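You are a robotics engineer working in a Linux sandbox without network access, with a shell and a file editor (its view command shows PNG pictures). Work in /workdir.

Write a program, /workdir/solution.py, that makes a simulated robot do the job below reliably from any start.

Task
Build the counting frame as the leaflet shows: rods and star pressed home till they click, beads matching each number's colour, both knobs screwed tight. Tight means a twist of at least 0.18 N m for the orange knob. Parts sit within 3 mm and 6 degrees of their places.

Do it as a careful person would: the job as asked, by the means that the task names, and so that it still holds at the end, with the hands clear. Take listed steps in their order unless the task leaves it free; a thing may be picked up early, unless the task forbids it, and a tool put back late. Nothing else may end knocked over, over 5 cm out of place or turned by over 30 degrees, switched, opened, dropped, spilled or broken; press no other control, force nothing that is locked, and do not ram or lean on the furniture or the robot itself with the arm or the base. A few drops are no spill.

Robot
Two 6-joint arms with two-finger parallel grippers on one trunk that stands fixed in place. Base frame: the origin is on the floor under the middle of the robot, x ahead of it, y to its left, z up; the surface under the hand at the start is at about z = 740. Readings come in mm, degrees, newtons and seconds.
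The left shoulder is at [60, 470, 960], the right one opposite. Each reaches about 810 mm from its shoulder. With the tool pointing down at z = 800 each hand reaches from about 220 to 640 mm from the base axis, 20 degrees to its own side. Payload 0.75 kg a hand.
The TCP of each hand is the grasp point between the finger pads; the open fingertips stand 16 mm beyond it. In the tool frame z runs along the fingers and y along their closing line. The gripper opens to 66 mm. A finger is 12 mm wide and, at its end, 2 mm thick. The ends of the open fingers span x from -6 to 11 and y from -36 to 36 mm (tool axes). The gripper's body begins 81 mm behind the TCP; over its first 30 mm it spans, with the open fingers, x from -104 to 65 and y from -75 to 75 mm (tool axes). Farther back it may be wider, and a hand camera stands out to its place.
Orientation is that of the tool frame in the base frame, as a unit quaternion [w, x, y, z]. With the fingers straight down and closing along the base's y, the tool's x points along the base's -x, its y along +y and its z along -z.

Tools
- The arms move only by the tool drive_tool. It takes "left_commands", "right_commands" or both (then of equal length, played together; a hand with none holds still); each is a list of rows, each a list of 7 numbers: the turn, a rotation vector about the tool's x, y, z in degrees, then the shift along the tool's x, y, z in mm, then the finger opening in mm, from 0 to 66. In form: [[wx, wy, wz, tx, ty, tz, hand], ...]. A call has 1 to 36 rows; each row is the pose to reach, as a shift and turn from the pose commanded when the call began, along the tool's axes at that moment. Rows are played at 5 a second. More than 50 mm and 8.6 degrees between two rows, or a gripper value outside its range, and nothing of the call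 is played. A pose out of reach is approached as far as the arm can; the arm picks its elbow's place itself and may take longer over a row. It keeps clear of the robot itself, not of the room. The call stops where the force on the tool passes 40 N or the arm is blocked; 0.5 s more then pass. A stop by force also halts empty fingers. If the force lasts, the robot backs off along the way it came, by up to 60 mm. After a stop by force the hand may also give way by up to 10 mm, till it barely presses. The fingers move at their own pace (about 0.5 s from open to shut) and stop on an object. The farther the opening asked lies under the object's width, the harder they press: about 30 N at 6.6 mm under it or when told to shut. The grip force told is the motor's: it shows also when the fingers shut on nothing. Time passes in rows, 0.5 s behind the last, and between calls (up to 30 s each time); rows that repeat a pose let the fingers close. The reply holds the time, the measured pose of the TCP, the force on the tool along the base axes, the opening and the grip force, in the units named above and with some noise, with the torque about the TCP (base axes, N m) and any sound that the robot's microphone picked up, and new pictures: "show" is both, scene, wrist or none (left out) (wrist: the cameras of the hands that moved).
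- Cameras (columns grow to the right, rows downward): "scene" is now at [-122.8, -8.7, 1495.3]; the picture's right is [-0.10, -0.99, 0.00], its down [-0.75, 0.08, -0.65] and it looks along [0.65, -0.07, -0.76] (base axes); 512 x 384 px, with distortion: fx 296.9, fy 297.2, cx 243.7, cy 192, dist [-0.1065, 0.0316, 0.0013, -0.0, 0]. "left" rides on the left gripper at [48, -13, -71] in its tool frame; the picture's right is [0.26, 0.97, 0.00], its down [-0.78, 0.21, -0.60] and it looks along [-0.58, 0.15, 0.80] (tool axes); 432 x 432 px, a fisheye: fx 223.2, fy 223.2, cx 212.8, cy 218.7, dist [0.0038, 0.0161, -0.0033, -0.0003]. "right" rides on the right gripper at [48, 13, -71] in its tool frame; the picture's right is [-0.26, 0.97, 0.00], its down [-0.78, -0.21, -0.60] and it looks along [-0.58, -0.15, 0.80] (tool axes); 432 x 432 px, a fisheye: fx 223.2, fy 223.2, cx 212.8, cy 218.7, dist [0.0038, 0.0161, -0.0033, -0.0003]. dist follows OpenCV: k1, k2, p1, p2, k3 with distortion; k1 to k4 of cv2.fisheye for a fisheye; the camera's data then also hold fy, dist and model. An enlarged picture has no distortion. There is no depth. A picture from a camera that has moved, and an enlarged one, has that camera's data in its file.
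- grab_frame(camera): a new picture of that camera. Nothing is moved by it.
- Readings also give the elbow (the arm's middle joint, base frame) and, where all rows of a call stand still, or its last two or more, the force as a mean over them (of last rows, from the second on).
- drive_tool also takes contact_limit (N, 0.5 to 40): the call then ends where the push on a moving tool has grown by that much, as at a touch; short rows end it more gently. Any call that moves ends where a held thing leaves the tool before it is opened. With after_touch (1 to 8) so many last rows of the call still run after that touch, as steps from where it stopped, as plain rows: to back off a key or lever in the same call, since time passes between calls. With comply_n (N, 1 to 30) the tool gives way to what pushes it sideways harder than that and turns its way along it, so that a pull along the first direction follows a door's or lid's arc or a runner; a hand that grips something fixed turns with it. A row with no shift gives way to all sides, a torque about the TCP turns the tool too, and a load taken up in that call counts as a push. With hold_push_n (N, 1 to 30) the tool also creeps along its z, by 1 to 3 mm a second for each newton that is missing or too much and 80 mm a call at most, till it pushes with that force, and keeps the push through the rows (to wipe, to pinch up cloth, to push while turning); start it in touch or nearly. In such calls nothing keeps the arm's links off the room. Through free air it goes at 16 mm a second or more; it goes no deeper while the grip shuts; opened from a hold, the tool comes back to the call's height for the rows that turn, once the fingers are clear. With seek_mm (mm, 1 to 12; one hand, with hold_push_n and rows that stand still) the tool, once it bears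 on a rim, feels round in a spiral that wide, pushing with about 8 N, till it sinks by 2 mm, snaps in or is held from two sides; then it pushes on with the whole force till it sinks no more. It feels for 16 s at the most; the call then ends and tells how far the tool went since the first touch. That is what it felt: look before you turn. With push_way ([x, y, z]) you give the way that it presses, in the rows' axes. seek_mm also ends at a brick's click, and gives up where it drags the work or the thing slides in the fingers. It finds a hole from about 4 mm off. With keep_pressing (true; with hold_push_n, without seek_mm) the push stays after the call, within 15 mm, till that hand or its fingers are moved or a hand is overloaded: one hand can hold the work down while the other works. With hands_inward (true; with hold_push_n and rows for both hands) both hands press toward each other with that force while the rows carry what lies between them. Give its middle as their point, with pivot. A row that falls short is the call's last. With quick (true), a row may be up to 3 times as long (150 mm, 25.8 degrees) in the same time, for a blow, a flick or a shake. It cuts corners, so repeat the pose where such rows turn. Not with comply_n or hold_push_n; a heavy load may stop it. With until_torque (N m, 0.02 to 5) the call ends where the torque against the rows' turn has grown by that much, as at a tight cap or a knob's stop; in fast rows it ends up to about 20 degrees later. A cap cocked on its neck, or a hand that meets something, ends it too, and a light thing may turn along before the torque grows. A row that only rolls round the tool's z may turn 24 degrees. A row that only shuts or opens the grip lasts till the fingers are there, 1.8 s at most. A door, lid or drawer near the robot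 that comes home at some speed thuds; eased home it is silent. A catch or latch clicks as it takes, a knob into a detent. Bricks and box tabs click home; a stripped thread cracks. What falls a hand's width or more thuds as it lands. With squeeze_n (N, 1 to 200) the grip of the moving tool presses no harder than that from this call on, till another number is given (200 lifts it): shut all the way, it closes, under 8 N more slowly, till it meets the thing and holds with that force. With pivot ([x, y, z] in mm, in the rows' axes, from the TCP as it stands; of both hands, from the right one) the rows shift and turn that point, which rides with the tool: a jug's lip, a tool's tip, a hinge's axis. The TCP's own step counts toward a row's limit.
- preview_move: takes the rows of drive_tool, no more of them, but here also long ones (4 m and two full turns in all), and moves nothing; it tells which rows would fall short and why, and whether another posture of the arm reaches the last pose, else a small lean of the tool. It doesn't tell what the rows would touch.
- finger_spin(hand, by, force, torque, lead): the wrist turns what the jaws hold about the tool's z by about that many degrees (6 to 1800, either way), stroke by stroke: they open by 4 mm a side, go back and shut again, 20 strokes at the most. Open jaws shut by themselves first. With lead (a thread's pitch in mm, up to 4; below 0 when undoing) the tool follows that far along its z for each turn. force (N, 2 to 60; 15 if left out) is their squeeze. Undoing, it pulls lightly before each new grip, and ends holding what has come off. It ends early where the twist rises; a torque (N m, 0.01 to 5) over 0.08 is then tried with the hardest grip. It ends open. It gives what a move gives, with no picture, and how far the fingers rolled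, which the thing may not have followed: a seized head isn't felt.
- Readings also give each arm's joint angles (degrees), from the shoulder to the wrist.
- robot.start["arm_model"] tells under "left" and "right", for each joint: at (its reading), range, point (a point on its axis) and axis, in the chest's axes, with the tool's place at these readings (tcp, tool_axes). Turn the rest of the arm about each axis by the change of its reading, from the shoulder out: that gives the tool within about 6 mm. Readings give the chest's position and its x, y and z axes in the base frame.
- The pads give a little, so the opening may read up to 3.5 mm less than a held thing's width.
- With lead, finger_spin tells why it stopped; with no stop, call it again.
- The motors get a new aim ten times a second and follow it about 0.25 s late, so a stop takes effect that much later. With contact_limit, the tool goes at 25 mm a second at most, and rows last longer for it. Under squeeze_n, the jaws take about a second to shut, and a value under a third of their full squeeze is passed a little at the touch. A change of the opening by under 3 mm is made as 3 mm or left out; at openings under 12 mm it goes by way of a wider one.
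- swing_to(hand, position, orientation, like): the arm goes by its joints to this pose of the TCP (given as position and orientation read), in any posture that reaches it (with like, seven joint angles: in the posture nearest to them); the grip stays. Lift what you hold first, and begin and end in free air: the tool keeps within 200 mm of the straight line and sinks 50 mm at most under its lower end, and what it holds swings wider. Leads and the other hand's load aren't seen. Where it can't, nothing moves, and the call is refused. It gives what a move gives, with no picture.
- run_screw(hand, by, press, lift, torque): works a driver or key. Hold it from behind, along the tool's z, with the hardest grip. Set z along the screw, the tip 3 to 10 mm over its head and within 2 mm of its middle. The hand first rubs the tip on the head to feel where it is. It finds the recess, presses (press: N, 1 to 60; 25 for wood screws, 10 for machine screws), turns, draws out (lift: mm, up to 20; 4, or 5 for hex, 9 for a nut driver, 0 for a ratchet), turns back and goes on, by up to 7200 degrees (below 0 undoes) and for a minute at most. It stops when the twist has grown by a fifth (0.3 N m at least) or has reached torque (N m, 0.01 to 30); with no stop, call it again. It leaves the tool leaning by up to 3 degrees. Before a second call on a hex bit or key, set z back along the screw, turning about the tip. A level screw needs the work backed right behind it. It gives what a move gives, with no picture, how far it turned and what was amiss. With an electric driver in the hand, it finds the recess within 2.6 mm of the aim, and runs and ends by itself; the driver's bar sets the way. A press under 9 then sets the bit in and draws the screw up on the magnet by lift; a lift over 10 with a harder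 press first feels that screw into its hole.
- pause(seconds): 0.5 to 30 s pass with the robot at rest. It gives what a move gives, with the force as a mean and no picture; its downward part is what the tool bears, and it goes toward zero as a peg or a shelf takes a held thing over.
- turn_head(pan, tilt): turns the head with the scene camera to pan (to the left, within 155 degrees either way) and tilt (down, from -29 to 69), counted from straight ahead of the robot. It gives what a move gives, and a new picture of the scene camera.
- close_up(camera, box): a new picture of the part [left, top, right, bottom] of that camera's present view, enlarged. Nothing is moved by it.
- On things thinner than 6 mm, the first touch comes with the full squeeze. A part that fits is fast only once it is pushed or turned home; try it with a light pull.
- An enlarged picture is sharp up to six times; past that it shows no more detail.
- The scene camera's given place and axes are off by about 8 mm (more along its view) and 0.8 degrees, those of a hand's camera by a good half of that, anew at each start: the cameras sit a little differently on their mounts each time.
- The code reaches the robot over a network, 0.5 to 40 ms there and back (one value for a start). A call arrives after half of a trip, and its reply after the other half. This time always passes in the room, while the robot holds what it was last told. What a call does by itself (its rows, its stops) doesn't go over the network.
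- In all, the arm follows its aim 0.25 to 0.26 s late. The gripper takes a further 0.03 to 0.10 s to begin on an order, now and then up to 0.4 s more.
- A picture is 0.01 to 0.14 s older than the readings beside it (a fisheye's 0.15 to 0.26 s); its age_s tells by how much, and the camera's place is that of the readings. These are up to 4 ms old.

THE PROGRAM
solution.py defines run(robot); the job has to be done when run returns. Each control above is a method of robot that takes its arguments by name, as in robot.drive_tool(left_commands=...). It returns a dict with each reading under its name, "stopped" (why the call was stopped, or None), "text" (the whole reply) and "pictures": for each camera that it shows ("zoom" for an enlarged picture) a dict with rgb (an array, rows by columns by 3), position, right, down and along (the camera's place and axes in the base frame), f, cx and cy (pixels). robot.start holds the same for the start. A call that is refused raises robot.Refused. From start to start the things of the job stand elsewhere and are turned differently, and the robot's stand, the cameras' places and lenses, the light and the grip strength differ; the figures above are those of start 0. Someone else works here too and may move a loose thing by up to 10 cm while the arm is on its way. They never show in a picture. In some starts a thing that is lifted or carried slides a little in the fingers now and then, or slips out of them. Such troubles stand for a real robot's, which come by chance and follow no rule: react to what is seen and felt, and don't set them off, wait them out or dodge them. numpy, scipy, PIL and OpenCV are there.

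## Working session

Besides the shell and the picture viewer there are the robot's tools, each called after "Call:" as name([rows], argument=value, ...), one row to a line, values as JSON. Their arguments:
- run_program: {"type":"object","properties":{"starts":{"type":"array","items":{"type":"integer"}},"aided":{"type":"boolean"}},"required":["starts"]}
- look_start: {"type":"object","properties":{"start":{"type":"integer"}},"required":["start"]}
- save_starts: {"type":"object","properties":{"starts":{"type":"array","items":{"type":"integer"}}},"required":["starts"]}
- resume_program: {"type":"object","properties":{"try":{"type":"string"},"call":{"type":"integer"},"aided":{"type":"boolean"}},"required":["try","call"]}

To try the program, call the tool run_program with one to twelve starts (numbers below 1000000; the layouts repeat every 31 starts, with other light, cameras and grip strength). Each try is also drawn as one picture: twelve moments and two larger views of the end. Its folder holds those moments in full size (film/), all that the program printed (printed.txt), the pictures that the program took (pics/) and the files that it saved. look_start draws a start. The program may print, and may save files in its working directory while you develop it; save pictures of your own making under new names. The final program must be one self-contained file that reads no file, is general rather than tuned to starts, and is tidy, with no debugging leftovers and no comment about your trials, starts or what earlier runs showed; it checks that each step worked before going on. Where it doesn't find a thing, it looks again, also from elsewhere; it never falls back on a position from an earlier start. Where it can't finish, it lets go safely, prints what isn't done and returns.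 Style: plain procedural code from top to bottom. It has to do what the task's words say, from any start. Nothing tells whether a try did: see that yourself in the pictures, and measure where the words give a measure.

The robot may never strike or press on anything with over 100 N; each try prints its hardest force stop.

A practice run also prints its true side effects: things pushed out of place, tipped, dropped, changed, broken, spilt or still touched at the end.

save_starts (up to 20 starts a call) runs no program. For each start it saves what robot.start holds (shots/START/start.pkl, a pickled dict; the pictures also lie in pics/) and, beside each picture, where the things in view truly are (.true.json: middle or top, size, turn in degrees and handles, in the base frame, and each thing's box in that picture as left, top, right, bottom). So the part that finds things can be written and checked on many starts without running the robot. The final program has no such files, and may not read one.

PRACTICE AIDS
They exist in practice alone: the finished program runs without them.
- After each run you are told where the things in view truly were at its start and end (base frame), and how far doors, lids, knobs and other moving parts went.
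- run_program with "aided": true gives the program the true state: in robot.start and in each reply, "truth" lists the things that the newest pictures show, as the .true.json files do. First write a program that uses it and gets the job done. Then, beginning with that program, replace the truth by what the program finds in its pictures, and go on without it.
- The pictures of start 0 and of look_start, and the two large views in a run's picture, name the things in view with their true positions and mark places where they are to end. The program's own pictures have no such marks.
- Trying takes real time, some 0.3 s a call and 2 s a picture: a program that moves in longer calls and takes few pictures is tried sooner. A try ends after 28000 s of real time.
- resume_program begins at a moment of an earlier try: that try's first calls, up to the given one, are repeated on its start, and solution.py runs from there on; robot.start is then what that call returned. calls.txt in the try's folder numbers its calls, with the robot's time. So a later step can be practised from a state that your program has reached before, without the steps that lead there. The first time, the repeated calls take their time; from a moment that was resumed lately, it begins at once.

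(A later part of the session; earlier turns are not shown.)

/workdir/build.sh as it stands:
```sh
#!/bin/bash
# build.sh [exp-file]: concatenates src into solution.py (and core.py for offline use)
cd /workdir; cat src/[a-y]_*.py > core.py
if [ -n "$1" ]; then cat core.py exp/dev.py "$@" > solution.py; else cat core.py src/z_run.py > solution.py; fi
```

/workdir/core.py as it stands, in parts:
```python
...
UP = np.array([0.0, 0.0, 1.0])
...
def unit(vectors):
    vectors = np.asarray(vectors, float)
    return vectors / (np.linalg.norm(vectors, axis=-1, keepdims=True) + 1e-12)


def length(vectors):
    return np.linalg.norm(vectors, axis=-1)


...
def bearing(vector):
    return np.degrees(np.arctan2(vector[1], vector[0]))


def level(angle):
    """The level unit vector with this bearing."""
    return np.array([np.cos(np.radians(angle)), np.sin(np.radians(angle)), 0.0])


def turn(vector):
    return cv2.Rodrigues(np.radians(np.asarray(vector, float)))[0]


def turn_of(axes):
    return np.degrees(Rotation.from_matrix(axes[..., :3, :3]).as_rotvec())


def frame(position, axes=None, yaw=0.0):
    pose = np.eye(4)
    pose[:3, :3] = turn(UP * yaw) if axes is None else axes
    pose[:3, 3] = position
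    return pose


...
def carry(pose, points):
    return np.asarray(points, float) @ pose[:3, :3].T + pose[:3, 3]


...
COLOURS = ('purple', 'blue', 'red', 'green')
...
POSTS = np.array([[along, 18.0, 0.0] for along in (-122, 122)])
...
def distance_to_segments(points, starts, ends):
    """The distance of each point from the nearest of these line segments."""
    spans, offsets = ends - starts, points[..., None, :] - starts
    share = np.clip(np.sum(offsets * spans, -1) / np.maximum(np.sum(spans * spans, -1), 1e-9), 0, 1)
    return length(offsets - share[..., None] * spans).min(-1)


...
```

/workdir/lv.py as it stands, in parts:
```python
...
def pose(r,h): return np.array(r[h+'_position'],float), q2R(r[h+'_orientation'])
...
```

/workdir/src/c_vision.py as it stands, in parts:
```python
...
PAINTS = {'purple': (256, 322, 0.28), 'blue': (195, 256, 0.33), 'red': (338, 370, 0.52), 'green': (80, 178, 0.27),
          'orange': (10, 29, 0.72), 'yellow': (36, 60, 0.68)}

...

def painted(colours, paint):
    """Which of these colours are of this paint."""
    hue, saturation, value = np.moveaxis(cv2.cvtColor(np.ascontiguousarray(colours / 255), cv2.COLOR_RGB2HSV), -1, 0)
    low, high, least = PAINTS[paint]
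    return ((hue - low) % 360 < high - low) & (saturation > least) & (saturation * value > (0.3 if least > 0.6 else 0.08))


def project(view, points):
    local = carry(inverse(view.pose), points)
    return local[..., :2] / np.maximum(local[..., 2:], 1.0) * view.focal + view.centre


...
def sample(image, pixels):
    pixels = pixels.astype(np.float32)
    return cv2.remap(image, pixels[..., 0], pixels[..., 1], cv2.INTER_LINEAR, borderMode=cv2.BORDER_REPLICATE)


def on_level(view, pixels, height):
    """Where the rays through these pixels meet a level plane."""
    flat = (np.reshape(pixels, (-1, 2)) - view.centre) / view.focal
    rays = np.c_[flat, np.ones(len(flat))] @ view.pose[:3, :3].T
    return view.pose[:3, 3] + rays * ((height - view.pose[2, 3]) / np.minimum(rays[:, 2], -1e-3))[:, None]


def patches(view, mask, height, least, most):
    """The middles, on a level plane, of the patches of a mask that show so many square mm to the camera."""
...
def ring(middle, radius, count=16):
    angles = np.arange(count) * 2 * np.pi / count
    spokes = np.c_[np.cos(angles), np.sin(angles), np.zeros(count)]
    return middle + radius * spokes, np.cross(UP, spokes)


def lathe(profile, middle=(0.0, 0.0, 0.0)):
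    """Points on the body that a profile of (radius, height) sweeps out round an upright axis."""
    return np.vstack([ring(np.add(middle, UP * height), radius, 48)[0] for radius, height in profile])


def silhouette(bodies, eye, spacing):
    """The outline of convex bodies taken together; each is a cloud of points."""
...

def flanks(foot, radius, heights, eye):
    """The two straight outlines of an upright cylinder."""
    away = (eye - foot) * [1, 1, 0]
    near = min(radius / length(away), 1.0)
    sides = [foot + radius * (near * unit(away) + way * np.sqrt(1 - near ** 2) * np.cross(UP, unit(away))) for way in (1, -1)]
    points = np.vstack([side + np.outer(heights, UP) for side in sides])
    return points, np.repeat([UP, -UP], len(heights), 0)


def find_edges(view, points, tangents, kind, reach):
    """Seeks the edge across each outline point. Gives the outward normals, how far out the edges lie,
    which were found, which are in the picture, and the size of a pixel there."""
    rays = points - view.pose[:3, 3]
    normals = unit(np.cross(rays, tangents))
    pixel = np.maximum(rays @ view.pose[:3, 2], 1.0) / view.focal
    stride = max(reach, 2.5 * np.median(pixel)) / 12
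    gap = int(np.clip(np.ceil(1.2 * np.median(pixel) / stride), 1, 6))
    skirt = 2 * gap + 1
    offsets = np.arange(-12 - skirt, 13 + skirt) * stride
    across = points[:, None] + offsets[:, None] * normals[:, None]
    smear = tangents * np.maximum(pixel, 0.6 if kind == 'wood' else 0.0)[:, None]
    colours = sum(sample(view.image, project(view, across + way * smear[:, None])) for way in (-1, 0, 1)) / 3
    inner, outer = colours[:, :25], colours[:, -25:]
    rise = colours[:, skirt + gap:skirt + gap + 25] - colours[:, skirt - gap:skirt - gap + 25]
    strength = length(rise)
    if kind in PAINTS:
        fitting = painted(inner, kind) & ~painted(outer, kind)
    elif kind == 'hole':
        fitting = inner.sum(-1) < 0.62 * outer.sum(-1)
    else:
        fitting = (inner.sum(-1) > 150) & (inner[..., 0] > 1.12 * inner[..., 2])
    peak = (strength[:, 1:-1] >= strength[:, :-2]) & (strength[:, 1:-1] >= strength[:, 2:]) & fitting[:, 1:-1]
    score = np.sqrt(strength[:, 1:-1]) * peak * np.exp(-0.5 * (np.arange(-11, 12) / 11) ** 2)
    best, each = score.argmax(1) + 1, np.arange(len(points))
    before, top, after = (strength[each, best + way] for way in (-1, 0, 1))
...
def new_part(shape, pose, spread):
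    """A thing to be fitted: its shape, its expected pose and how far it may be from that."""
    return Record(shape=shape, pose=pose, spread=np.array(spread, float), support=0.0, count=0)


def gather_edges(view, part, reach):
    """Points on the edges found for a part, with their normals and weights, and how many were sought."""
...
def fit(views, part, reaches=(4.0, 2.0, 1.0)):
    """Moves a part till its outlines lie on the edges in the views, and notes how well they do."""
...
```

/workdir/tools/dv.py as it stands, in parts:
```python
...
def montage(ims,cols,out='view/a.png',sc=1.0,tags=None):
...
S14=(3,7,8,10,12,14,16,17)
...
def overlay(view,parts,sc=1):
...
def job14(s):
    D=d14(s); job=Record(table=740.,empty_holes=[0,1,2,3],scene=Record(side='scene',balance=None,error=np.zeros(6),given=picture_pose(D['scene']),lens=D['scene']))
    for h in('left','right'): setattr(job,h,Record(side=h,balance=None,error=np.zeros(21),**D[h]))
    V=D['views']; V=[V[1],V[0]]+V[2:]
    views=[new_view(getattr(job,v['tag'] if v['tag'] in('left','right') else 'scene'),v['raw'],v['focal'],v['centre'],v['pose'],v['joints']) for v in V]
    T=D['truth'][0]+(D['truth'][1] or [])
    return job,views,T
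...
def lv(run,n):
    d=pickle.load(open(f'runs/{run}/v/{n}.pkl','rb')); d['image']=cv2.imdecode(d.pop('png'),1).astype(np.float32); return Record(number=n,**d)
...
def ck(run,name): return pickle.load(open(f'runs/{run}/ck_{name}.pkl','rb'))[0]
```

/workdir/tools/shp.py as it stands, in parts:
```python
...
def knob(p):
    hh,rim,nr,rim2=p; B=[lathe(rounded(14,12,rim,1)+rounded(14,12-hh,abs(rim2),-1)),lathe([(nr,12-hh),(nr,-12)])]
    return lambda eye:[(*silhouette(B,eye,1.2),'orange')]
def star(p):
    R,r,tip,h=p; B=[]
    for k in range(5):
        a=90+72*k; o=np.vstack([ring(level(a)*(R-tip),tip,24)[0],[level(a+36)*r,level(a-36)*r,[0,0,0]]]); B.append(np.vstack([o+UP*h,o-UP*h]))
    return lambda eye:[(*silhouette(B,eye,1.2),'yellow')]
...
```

```bash
cd /workdir; python3 - <<'E'
s=open('src/c_vision.py').read()
s=s.replace('''def painted(colours, paint):
    """Which of these colours are of this paint."""''','''def painted(colours, paint, depth=1.0):
    """Which of these colours are of this paint. Less depth admits the paler shades of a glossy flank."""''')
s=s.replace("& (saturation > least) & (saturation * value > (0.3 if least > 0.6 else 0.08))","& (saturation > least * depth) & (saturation * value > (0.3 if least > 0.6 else 0.08) * depth)")
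s=s.replace("fitting = painted(inner, kind) & ~painted(outer, kind)","fitting = painted(inner, kind, 0.65) & ~painted(outer, kind, 0.8)")
s=s.replace("'orange': (10, 29, 0.72)","'orange': (10, 27, 0.72)")
open('src/c_vision.py','w').write(s)
E
./build.sh exp/e4.py; cat > /tmp/a.py <<'E'
import sys; sys.path.insert(0,'/workdir'); sys.path.insert(0,'/workdir/tools')
from shp import *
ims=[]
v=lv('017_start0',51); res=[]
for hh in (14,15,16,17):
  for rim in (2,3,4):
    for nr in (8,8.5,9,9.5):
        p=[hh,rim,nr,.5]; c=on_level(v,[202,222],757)[0]
        q=fit([v],new_part(knob(p),frame(c),[8,8,8,1,1,.01]),(6,4,3,2,1,1)); e,n=gather_edges(v,q,1); res.append((np.minimum(e[:,6]**2,.25).mean(),p,q))
res.sort(key=lambda r:r[0])
for c,p,q in res[:3]: print(c,p,q.pose[:3,3],turn_of(q.pose),q.support)
ims.append(overlay(v,[res[0][2]]))
V=[lv('016_start0',65),lv('016_start0',69),lv('017_start0',55)]; res=[]
for R in (25.5,26,26.5):
 for r in (13.5,14,14.5):
  for tip in (2,2.5,3):
   for h in (6,6.5,7):
    p=[R,r,tip,h]; c=0; qs=[]
    for v,P in zip(V,([616.8,-313.6],[623.8,-311.9],[616.7,-313.2])):
        q=fit([v],new_part(star(p),frame([*P,751],yaw=-8.6),[8,8,8,1,1,3]),(2,1,1)); e,n=gather_edges(v,q,1); c+=np.minimum(e[:,6]**2,.25).mean(); qs.append(q)
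    res.append((c,p,qs))
res.sort(key=lambda r:r[0])
for c,p,qs in res[:4]: print(c,p,[(q.pose[:3,3],round(q.support,2)) for q in qs])
ims+=[overlay(v,[q]) for v,q in zip(V,res[0][2])]
def rod(p):
    ch,=p; B=[lathe([(4-ch,0),(4,-ch),(4,-40)])]
    return lambda eye:[(*silhouette(B,eye,.8),'wood'),(*ring([0,0,0],4-ch,24),'wood')]
for n,pix in ((59,[200,185]),(63,[199,239])):
  v=lv('017_start0',n); res=[]
  for ch in (.8,1,1.2,1.4,1.6):
    q=fit([v],new_part(rod([ch]),frame(on_level(v,pix,873)[0]),[8,8,8,2,2,.01]),(2,1,1,.6)); e,_=gather_edges(v,q,.6); res.append((np.minimum(e[:,6]**2,.09).mean(),ch,q))
  res.sort(key=lambda r:r[0]); print([(round(c,4),ch) for c,ch,q in res],res[0][2].pose[:3,3],turn_of(res[0][2].pose)); ims.append(overlay(v,[res[0][2]]))
v=lv('017_start0',92); B=ck('016_start0','cal').base
def stud(p):
    top,ch,post=p
    S=[lathe([(4-ch,top),(4,top-ch),(4,post)])]
    return lambda eye:[(*silhouette(S,eye,.8),'wood'),(*ring([0,0,top],4-ch,24),'wood'),(*ring([0,0,post-.8],9,24),'wood')]
c=on_level(v,[184,335],887)[0]; q=new_part(stud([117,1.2,97]),frame(c-UP*117),[1]*6); ims.append(overlay(v,[q])); print(c,carry(B,POSTS[0]))
zs=np.arange(97,117,.05); e=v.pose[:3,3]-c; e[2]=0; prof=sample(v.image,project(v,(c-UP*117+unit(e)*4+np.outer(zs,UP))[None]))[0].sum(1); prof=prof[20:-70]; prof-=prof.mean()
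pp=np.arange(.8,2,.01); print('pitch',pp[np.argmax([abs(np.sum(prof*np.exp(2j*np.pi*zs[20:-70]/p))) for p in pp])])
montage(ims,4,sc=.8)
E
time python3 /tmp/a.py
```

```text
0.010377031148250443 [15, 4, 8.5, 0.5] [ 456.19 -310.44  754.99] [ 0.04 -0.32  0.  ] 0.8717948717948718
0.011664265311401474 [16, 4, 9, 0.5] [ 457.1  -310.94  754.71] [0.74 0.45 0.  ] 0.8717948717948718
0.01691036834481556 [15, 3, 8.5, 0.5] [ 456.73 -310.72  754.34] [ 0.1  -0.46  0.  ] 0.8607594936708861
0.014118778711361496 [26, 14, 3, 6.5] [(array([ 617.04, -313.62,  750.37]), np.float64(0.99)), (array([ 623.37, -311.76,  753.85]), np.float64(0.99)), (array([ 617.17, -313.39,  751.22]), np.float64(0.94))]
0.017522744522792788 [26.5, 14.5, 3, 6.5] [(array([ 617.86, -313.63,  746.52]), np.float64(1.0)), (array([ 624.27, -311.76,  747.87]), np.float64(0.99)), (array([ 618.6 , -313.97,  749.88]), np.float64(0.97))]
0.02139604224930444 [25.5, 13.5, 3, 6.5] [(array([ 616.22, -313.6 ,  754.15]), np.float64(0.99)), (array([ 622.48, -311.77,  759.77]), np.float64(1.0)), (array([ 615.59, -312.76,  752.67]), np.float64(0.97))]
0.024077647398137884 [26.5, 14, 3, 6.5] [(array([ 617.66, -313.62,  747.54]), np.float64(1.0)), (array([ 624.12, -311.75,  748.99]), np.float64(0.99)), (array([ 618.22, -313.82,  750.23]), np.float64(0.96))]
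[(np.float64(0.0029), 1.2), (np.float64(0.012), 1), (np.float64(0.0122), 1.4), (np.float64(0.0227), 1.6), (np.float64(0.026), 0.8)] [ 470.83 -386.35  873.16] [-0.07  0.67 -0.  ]
[(np.float64(0.0026), 1.2), (np.float64(0.0063), 1.4), (np.float64(0.0092), 1), (np.float64(0.0169), 1.6), (np.float64(0.0209), 0.8)] [ 471.13 -385.2   874.51] [ 0.12  0.29 -0.  ]
[402.01 126.42 887.  ] [400.65 128.   770.07]
pitch 1.2800000000000005
real	0m6.461s
user	0m6.584s
sys	0m0.047s
```

View /workdir/view/a.png

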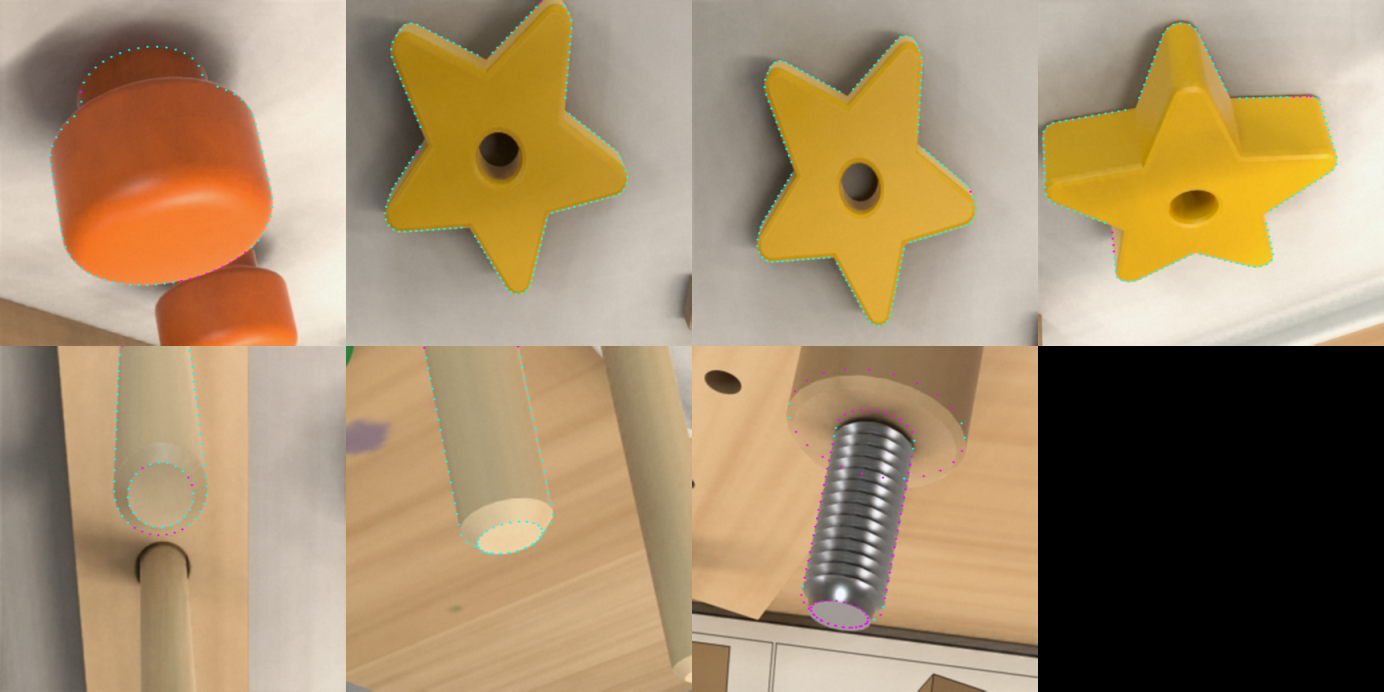

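```bash
cd /workdir
cat > /tmp/a.py <<'E'
import sys; sys.path.insert(0,'/workdir'); sys.path.insert(0,'/workdir/tools')
from dv import *
ims=[]
for s in (3,8,14,17):
    job,views,T=job14(s); v=views[2]; print(v.image.shape,v.focal)
    I=cv2.GaussianBlur(v.image,(0,0),.7); hsv=cv2.cvtColor(I/255,cv2.COLOR_RGB2HSV)
    g=(I[...,1]-.5*(I[...,0]+I[...,2]))/I.sum(-1)
    ims+=[v.image,np.dstack([(hsv[...,0]-25)*15*(hsv[...,1]>.15)]*3)]
montage(ims,2,sc=1.0)
E
python3 /tmp/a.py
```

```text
(384, 512, 3) 1025.5
(384, 512, 3) 1029.4
(384, 512, 3) 1024.9
(384, 512, 3) 1034.6
```

View /workdir/view/a.png

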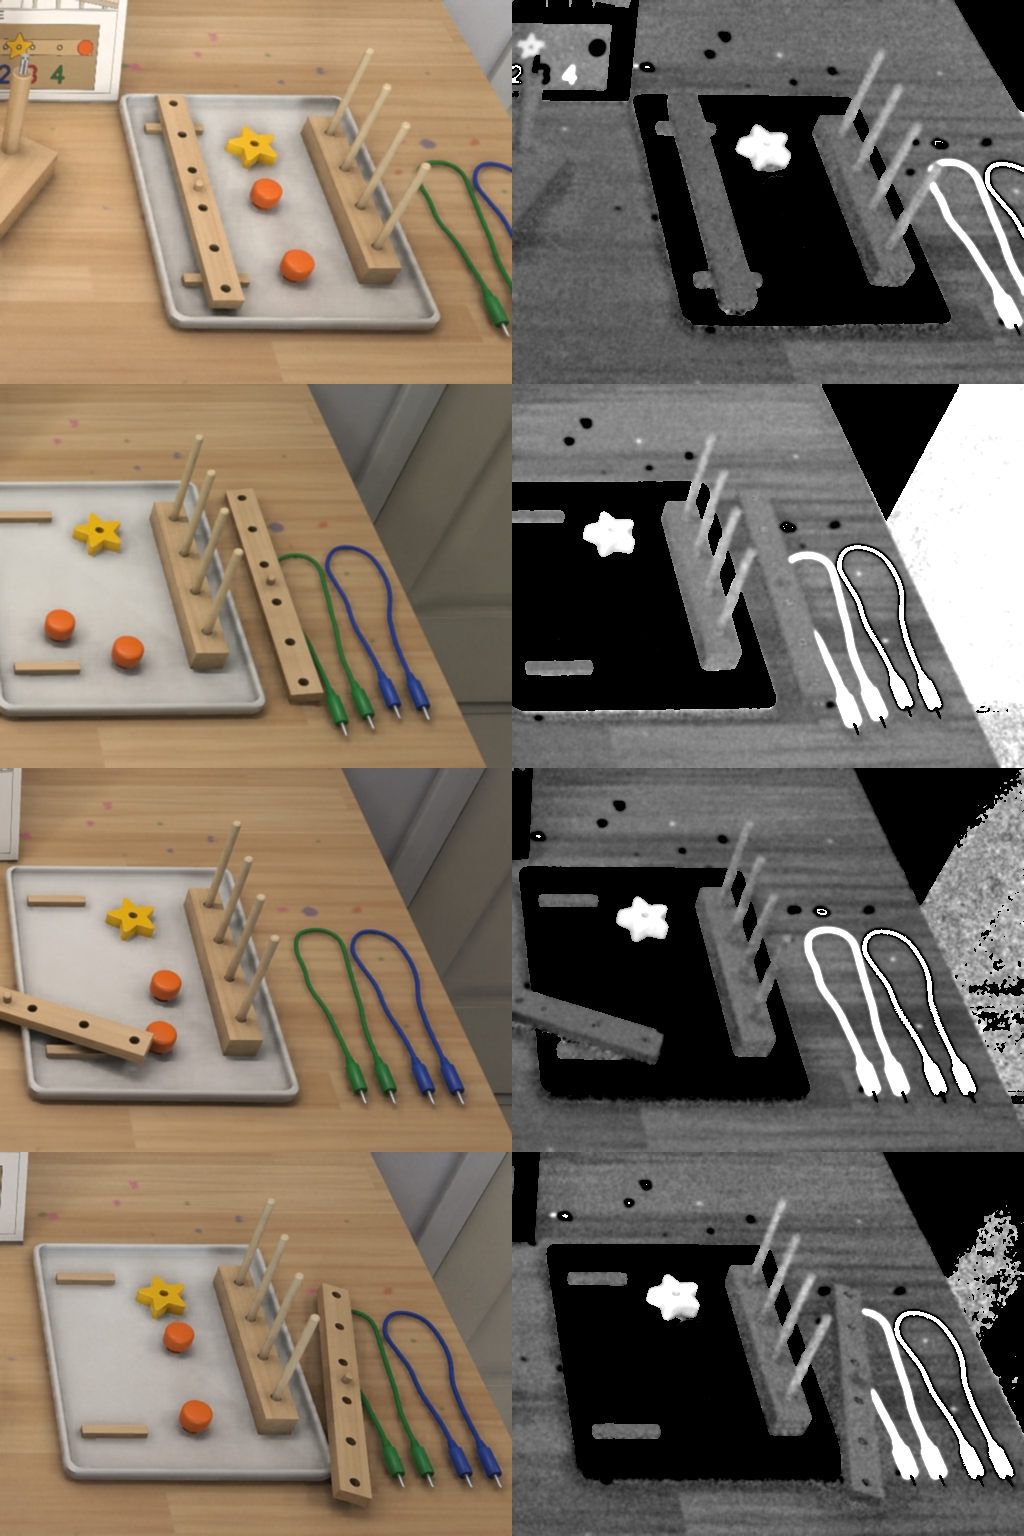

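```bash
cd /workdir; cat > src/f_parts.py <<'E'


# ---------------------------------------------------------------- the loose parts
# The frame of each lies in its middle, with z along its hole or length. The rail's x runs along it,
# and the star's x toward one of its points.

HEIGHTS = {'rod': 126.0, 'rail': 12.0, 'knob': 24.0, 'star': 13.0, **dict.fromkeys(COLOURS, 18.0)}
RADII = {'rod': 4.0, 'rail': 14.0, 'knob': 14.0, 'star': 26.0, **dict.fromkeys(COLOURS, 15.0)}
PAINT_OF = {'knob': 'orange', 'star': 'yellow', **{colour: colour for colour in COLOURS}}
TRAY_FLOOR, HOLDER_FLOOR, HOLDER_TOP = 5.0, 9.0, 35.0
RAIL_HALF, PEG_HEIGHT = 135.0, 9.0
RAIL_HOLES = np.array([[along, 0.0, 6.0] for along in (-122, -75, -25, 25, 75, 122)])


def rounded_rim(radius, height, rim):
    angles = np.radians([0, 22.5, 45, 67.5, 90])
    return list(zip(radius - rim + rim * np.cos(angles), height + np.sign(height) * rim * (np.sin(angles) - 1)))


def star_point(angle):
    corners = np.vstack([ring(level(angle) * 23, 3, 24)[0], level(angle + 36) * 14, level(angle - 36) * 14, np.zeros(3)])
    return np.vstack([corners + UP * 6.5, corners - UP * 6.5])


BODIES = {'knob': [lathe(rounded_rim(14, 12, 4) + [(14, -3.4)]), lathe([(8.7, -3.4), (8.7, -12)])],
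          'star': [star_point(angle) for angle in range(0, 360, 72)],
          'rod': [lathe([(2.8, -63), (4, -61.8), (4, 61.8), (2.8, 63)])],
          **dict.fromkeys(COLOURS, [lathe(rounded_rim(15, 9, 3.2) + rounded_rim(15, -9, 3.2))])}


def rail_shape(eye):
    corners = np.array([[RAIL_HALF * x, 14.0 * y, 6.0] for x, y in ((-1, -1), (1, -1), (1, 1), (-1, 1), (-1, -1))])
    sides = [(np.linspace(start, end, count + 2)[1:-1], np.tile(unit(end - start), (count, 1)))
             for start, end, count in zip(corners, corners[1:], (40, 8, 40, 8))]
    holes = [ring(hole, 4.45) for hole in RAIL_HOLES]
    return [(*map(np.vstack, zip(*holes)), 'hole'), (*map(np.vstack, zip(*sides)), 'wood')]


def rod_shape(eye):
    """The flanks of a rod, and the rims of its ends, more closely set."""
    points, tangents = silhouette(BODIES['rod'], eye, 0.6)
    kept = (np.abs(tangents[:, 2]) < 0.9) | (np.arange(len(points)) % 4 == 0)
    return [(points[kept], tangents[kept], 'wood')]


def shape_of(kind):
    if kind in PAINT_OF:
        return lambda eye: [(*silhouette(BODIES[kind], eye, 1.5), PAINT_OF[kind])]
    return rail_shape if kind == 'rail' else rod_shape


def fitted(views, kind, pose, spread, reaches=(4.0, 2.5, 1.5, 1.0)):
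    part = fit(views, new_part(shape_of(kind), pose, spread), reaches)
    part.kind = kind
    return part


def best_of(parts):
    return max(parts, key=lambda part: part.support, default=None)


def lying(position, heading):
    """The pose of a thing that lies on its side, with its z along the heading."""
    return frame(position, turn(UP * heading) @ turn([0, 90, 0]))


def painted_parts(job, view, kind):
    """The beads of one colour, the knobs or the star that a view shows, upright or fallen over."""
    parts, floor = [], job.table + TRAY_FLOOR
    for place in patches(view, painted(view.image, PAINT_OF[kind]), floor + HEIGHTS[kind] / 2, 250, 2200):
        part = best_of(fitted([view], kind, frame(place, yaw=yaw), [6, 6, 3, 2, 2, 20 if kind == 'star' else 0.1])
                       for yaw in ((0, 18, 36, 54) if kind == 'star' else (0,)))
        if part.support < 0.8 and kind != 'star':
            place = on_level(view, project(view, place), floor + RADII[kind] - 2)[0]
            poses = [lying(place, heading) for heading in range(0, 360 if kind == 'knob' else 180, 30)]
            poses += [frame(place, turn([180, 0, 0]))] * (kind == 'knob')
            fallen = best_of(fitted([view], kind, pose, [6, 6, 3, 4, 4, 15]) for pose in poses)
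            part = fallen if fallen.support > max(part.support + 0.15, 0.75) else part
        if part.support > 0.45:
            parts.append(part)
    return parts


def rod_tint(view):
    """How much greener than the wood round it each pixel is; the rods are of a paler wood."""
    image = cv2.GaussianBlur(view.image, (0, 0), 1.0)
    tint = image @ np.float32([-0.53, 1.0, -0.47]) / (image.sum(-1) + 30) * 1000
    around = cv2.medianBlur(np.clip(tint * 4 + 128, 0, 255).astype(np.uint8), 31) / 4.0 - 32
    woody = (image[..., 2] < 0.85 * image[..., 0]) & (image[..., 2] > 0.45 * image[..., 0]) & (image[..., 0] > 60)
    coloured = cv2.dilate((tint > 30).astype(np.uint8), np.ones((5, 5))) > 0
    return (np.clip(tint - np.maximum(around, np.median(tint[woody]) if woody.any() else 0), -2, 6) * (woody & ~coloured)).astype(np.float32)


def standing_rods(job, view):
    """The rods that stand upright in the holder."""
    tint, top = rod_tint(view), job.table + HOLDER_FLOOR + HEIGHTS['rod']
    tops = on_level(view, np.argwhere(tint > 1.5)[:30000, ::-1], top)
    if not len(tops):
        return []
    along = sample(tint, project(view, tops[:, None] + np.outer(np.r_[-np.arange(2, 96, 3), np.arange(7, 22, 3)], UP)))
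    scores = along[:, :32].mean(1) + 0.4 * (along[:, :5].mean(1) - along[:, 32:].mean(1))
    rods = []
    while len(rods) < 6 and scores.max() > 2.0:
        place = tops[scores.argmax()]
        rod = fitted([view], 'rod', frame(place - UP * HEIGHTS['rod'] / 2), [6, 6, 0.5, 1, 1, 0.1], (3, 2, 1.5))
        rod.tint = scores.max()
        rods.append(rod)
        column = project(view, place + np.outer([25, -110], UP))
        scores[distance_to_segments(project(view, tops), column[:1], column[1:]) < 7 * view.focal / length(place - view.pose[:3, 3])] = 0
    return [rod for rod in rods if rod.support > 0.4]


def rails_in_view(job, view):
    """The rail as found by the row of its holes."""
    grey, height = view.image.sum(-1), job.table + 22
    size = int(14 * view.focal / length(on_level(view, view.centre, height)[0] - view.pose[:3, 3])) | 1
    around = cv2.morphologyEx(grey, cv2.MORPH_CLOSE, cv2.getStructuringElement(cv2.MORPH_ELLIPSE, (size, size)))
    dark = (grey < 0.6 * around) & (view.image[..., 0] >= view.image[..., 2]) & (around > 150)
    spots, guesses = patches(view, dark, height, 10, 90), []
    for one, other in itertools.permutations(spots[:80], 2):
        if abs(length(other - one) - 50) < 5:
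            places = (one + other) / 2 + np.outer(RAIL_HOLES[:, 0] / 50, other - one)
            misses = length(places[:, None] - spots).min(1)
            if np.sum(misses < 5 + np.abs(RAIL_HOLES[:, 0]) / 30) >= 4:
                guesses.append((np.minimum(misses, 9).sum(), frame((one + other) / 2 - UP * 6, yaw=bearing(other - one))))
    rail = best_of(fitted([view], 'rail', pose @ frame([0, 0, 6], turn([roll, 0, 0])) @ frame([0, 0, -6]), [10, 10, 10, 12, 12, 4], (6, 4, 3, 2, 1.5))
                   for _, pose in sorted(guesses, key=lambda guess: guess[0])[:4] for roll in (-25, 0, 25))
    return [rail] if rail and rail.support > 0.4 else []


def parts_in_view(job, view, kind):
    if kind in PAINT_OF:
        return painted_parts(job, view, kind)
    return rails_in_view(job, view) if kind == 'rail' else standing_rods(job, view)
E
python3 - <<'E'
s=open('/workdir/src/c_vision.py').read()
a=s.index('def flanks'); b=s.index('def find_edges')
open('/workdir/src/c_vision.py','w').write(s[:a]+s[b:])
E
./build.sh exp/e4.py; cat > tools/det.py <<'E'
import sys; sys.path.insert(0,'/workdir'); sys.path.insert(0,'/workdir/tools')
from dv import *
import time
ims=[]
for s in S14:
    job,views,T=job14(s); t=time.time(); out={}
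    for i,v in enumerate(views[:5]):
        P=[p for k in HEIGHTS for p in parts_in_view(job,v,k)]
        for p in P: out.setdefault(p.kind,[]).append(f"{i}:({p.pose[0,3]:.0f},{p.pose[1,3]:.0f},{p.pose[2,3]:.0f}){p.support:.2f}"+(f"/{p.tint:.1f}" if p.kind=='rod' else '')+('L' if p.pose[2,2]<.7 else '')+(str(turn_of(p.pose).round()) if p.kind=='rail' else ''))
        if i==2: ims.append(overlay(v,P))
    print(s,round(time.time()-t,1),{k:len(out.get(k,[])) for k in COLOURS},' '.join(x for k in COLOURS for x in out.get(k,[]) if float(x.split(')')[1][:4])<.9 or 'L' in x))
    for k in ('knob','star','rod','rail'): print('   ',k,*out.get(k,[]))
montage(ims,3,sc=.9,tags=S14)
E
python3 tools/det.py
```

```text
3 1.5 {'purple': 1, 'blue': 3, 'red': 6, 'green': 7} 
    knob 2:(571,-396,756)1.00 2:(479,-402,756)1.00 4:(480,-402,756)1.00
    star 2:(643,-403,751)0.99
    rod 0:(405,-11,812)0.67/4.5 0:(271,-115,812)0.90/4.2 0:(643,-76,812)0.59/4.1 0:(273,17,812)1.00/3.8 0:(606,-147,812)0.61/3.5 0:(271,-9,812)0.80/3.1 1:(279,200,812)0.50/2.6 2:(648,-478,812)0.78/8.7 2:(546,-478,812)0.70/8.6 2:(597,-478,812)0.73/8.5 2:(494,-478,812)0.80/6.8 2:(693,-506,812)0.59/4.3 3:(405,-11,812)0.65/6.3 3:(228,364,812)0.45/2.9 4:(405,-10,812)0.57/5.7 4:(311,-310,812)0.49/2.9
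    rail 0:(530,-80,753)0.72[  3.  20. 142.] 2:(570,-327,760)1.00[   2.   -0. -180.]
7 1.9 {'purple': 2, 'blue': 3, 'red': 6, 'green': 7} 0:(587,224,754)0.73 1:(583,303,753)0.85 3:(523,191,753)0.87
    knob 2:(551,-395,755)1.00 2:(460,-412,755)0.98 4:(460,-412,756)1.00
    star 2:(620,-421,750)0.99
    rod 0:(647,42,812)0.43/4.2 0:(646,28,812)0.53/2.6 0:(486,107,812)0.43/2.5 0:(602,9,812)0.53/2.4 1:(264,203,812)0.58/4.0 1:(590,410,812)0.40/2.6 2:(570,-491,812)0.86/6.9 2:(619,-494,812)0.88/6.6 2:(520,-489,812)0.86/6.4 2:(446,-463,812)0.64/3.7 2:(673,-530,812)0.73/3.0 2:(573,-529,812)0.67/3.0 3:(265,207,812)0.40/3.5 3:(254,183,812)0.45/2.8 3:(211,168,812)0.48/2.2 4:(433,-456,812)0.52/3.6 4:(241,-76,812)0.41/3.4 4:(412,-234,812)0.43/2.6
    rail 0:(567,-101,761)0.84[ 7.  9. 95.] 2:(554,-343,758)0.97[  0.  -1. 177.]
8 1.6 {'purple': 1, 'blue': 3, 'red': 5, 'green': 6} 
    knob 0:(512,-185,755)1.00 2:(511,-185,755)1.00 2:(479,-244,755)0.98 4:(511,-185,755)1.00 4:(478,-243,756)1.00
    star 2:(641,-242,750)1.00
    rod 0:(273,-104,812)0.62/2.6 1:(268,342,812)0.52/4.0 1:(259,325,812)0.83/3.9 1:(644,135,812)0.60/3.2 2:(594,-316,812)0.76/8.9 2:(490,-316,812)0.86/8.7 2:(537,-314,812)0.74/8.7 2:(646,-316,812)0.83/8.1 2:(525,-336,812)0.54/4.1 2:(631,-329,812)0.54/2.6 4:(443,-292,812)0.42/4.7
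    rail 0:(579,104,758)0.77[  3.  11. 113.] 2:(562,-396,756)1.00[  0.  12. 179.]
10 1.5 {'purple': 1, 'blue': 3, 'red': 5, 'green': 6} 
    knob 2:(560,-372,755)0.97 2:(472,-345,755)1.00 4:(472,-345,755)1.00
    star 2:(634,-345,750)1.00
    rod 0:(531,120,812)0.70/4.6 0:(533,-126,812)0.70/4.5 0:(534,-118,812)0.71/2.5 1:(271,261,812)0.45/3.8 1:(271,240,812)0.48/3.7 2:(486,-419,812)0.80/9.2 2:(585,-419,812)0.72/9.1 2:(537,-420,812)0.70/8.8 2:(636,-419,812)0.76/8.5 2:(683,-444,812)0.57/4.4 2:(640,-451,812)0.55/3.2 4:(440,-390,812)0.41/6.1
    rail 0:(548,-1,764)0.71[ 8.  7. 91.] 2:(563,-271,758)1.00[   1.    1. -180.]
12 1.9 {'purple': 2, 'blue': 3, 'red': 6, 'green': 7} 0:(616,204,752)0.87 1:(616,204,753)0.82 1:(610,295,753)0.88
    knob 2:(545,-418,755)1.00 2:(479,-402,754)0.97 4:(543,-417,757)1.00 4:(479,-402,755)1.00
    star 2:(641,-403,750)0.98
    rod 0:(635,19,812)0.68/3.2 0:(270,-37,812)1.00/2.8 0:(647,47,812)0.42/2.8 0:(643,27,812)0.45/2.8 0:(584,51,812)0.44/2.6 1:(611,414,812)0.41/2.5 1:(296,271,812)0.46/2.3 2:(641,-476,812)0.90/8.5 2:(592,-476,812)0.86/8.4 2:(541,-475,812)0.88/7.6 2:(485,-470,812)0.88/6.1 2:(577,-502,812)0.67/3.3 2:(646,-513,812)0.62/3.0 3:(234,341,812)0.41/2.8 4:(441,-435,812)0.60/3.6 4:(312,-312,812)0.53/2.3 4:(387,-82,812)0.61/2.1 4:(310,-333,812)0.40/2.1
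    rail 0:(534,-30,754)0.70[  -2.   27. -160.] 2:(571,-329,757)1.00[ -1.  -2. 180.]
14 2.0 {'purple': 1, 'blue': 3, 'red': 5, 'green': 6} 1:(610,381,753)0.80 1:(480,428,753)0.82 1:(547,460,752)0.89 3:(546,459,755)0.84 3:(526,391,753)0.83 1:(603,445,753)0.85 1:(479,361,753)0.85 3:(539,324,758)0.89L
    knob 2:(542,-291,756)1.00 2:(477,-274,755)0.73 4:(541,-291,757)1.00 4:(477,-274,756)0.76
    star 2:(640,-277,751)0.99
    rod 0:(273,-14,812)0.93/4.1 0:(273,0,812)0.92/2.8 1:(282,324,812)0.42/2.9 1:(303,379,812)0.42/2.3 2:(593,-351,812)0.74/6.9 2:(644,-353,812)0.78/5.8 2:(542,-350,812)0.84/5.7 2:(490,-348,812)0.81/3.4 2:(585,-373,812)0.65/3.3 4:(394,-295,812)0.44/2.1
    rail 0:(518,-137,757)0.85[  -1.   -7. -116.] 2:(522,-354,757)0.47[ -3.  20. 179.] 4:(514,-136,762)1.00[  -2.   -5. -116.]
16 1.7 {'purple': 1, 'blue': 3, 'red': 6, 'green': 6} 1:(578,273,752)0.87 0:(642,241,754)0.86 1:(512,239,753)0.87 3:(512,239,752)0.88
    knob 2:(568,-377,755)1.00 2:(470,-354,755)1.00 4:(469,-354,756)0.97
    star 2:(630,-355,750)0.98
    rod 0:(574,88,812)0.45/2.8 0:(440,147,812)0.44/2.5 1:(270,250,812)0.50/3.0 2:(632,-428,812)0.91/7.8 2:(582,-428,812)0.83/7.2 2:(532,-427,812)0.86/7.0 2:(482,-427,812)0.89/6.2 2:(580,-458,812)0.65/4.3 2:(679,-455,812)0.72/3.4 3:(291,317,812)0.40/3.1 3:(291,309,812)0.55/3.1 4:(441,-397,812)0.54/4.8 4:(308,-290,812)0.43/2.6
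    rail 0:(531,-214,754)1.00[  -0.  -51. -172.] 2:(532,-214,754)1.00[  -0.  -55. -171.]
17 1.6 {'purple': 1, 'blue': 3, 'red': 5, 'green': 6} 
    knob 2:(583,-312,756)1.00 2:(482,-308,756)1.00 4:(482,-307,756)1.00
    star 2:(646,-309,751)0.99
    rod 0:(271,36,812)0.71/3.3 0:(270,27,812)1.00/3.2 0:(271,44,812)1.00/3.0 0:(542,-93,812)0.66/3.0 0:(273,-44,812)0.88/3.0 1:(664,151,812)0.48/3.5 1:(280,294,812)0.42/3.0 1:(539,182,812)0.59/3.0 1:(296,354,812)0.41/2.9 2:(494,-381,812)0.82/9.2 2:(648,-384,812)0.82/8.4 2:(597,-383,812)0.77/8.2 2:(546,-382,812)0.79/8.0 2:(532,-405,812)0.83/6.2 2:(598,-412,812)0.64/4.4
    rail 0:(532,41,768)0.73[ 7.  7. 96.] 2:(520,-454,759)1.00[  0. -13. 166.]
```

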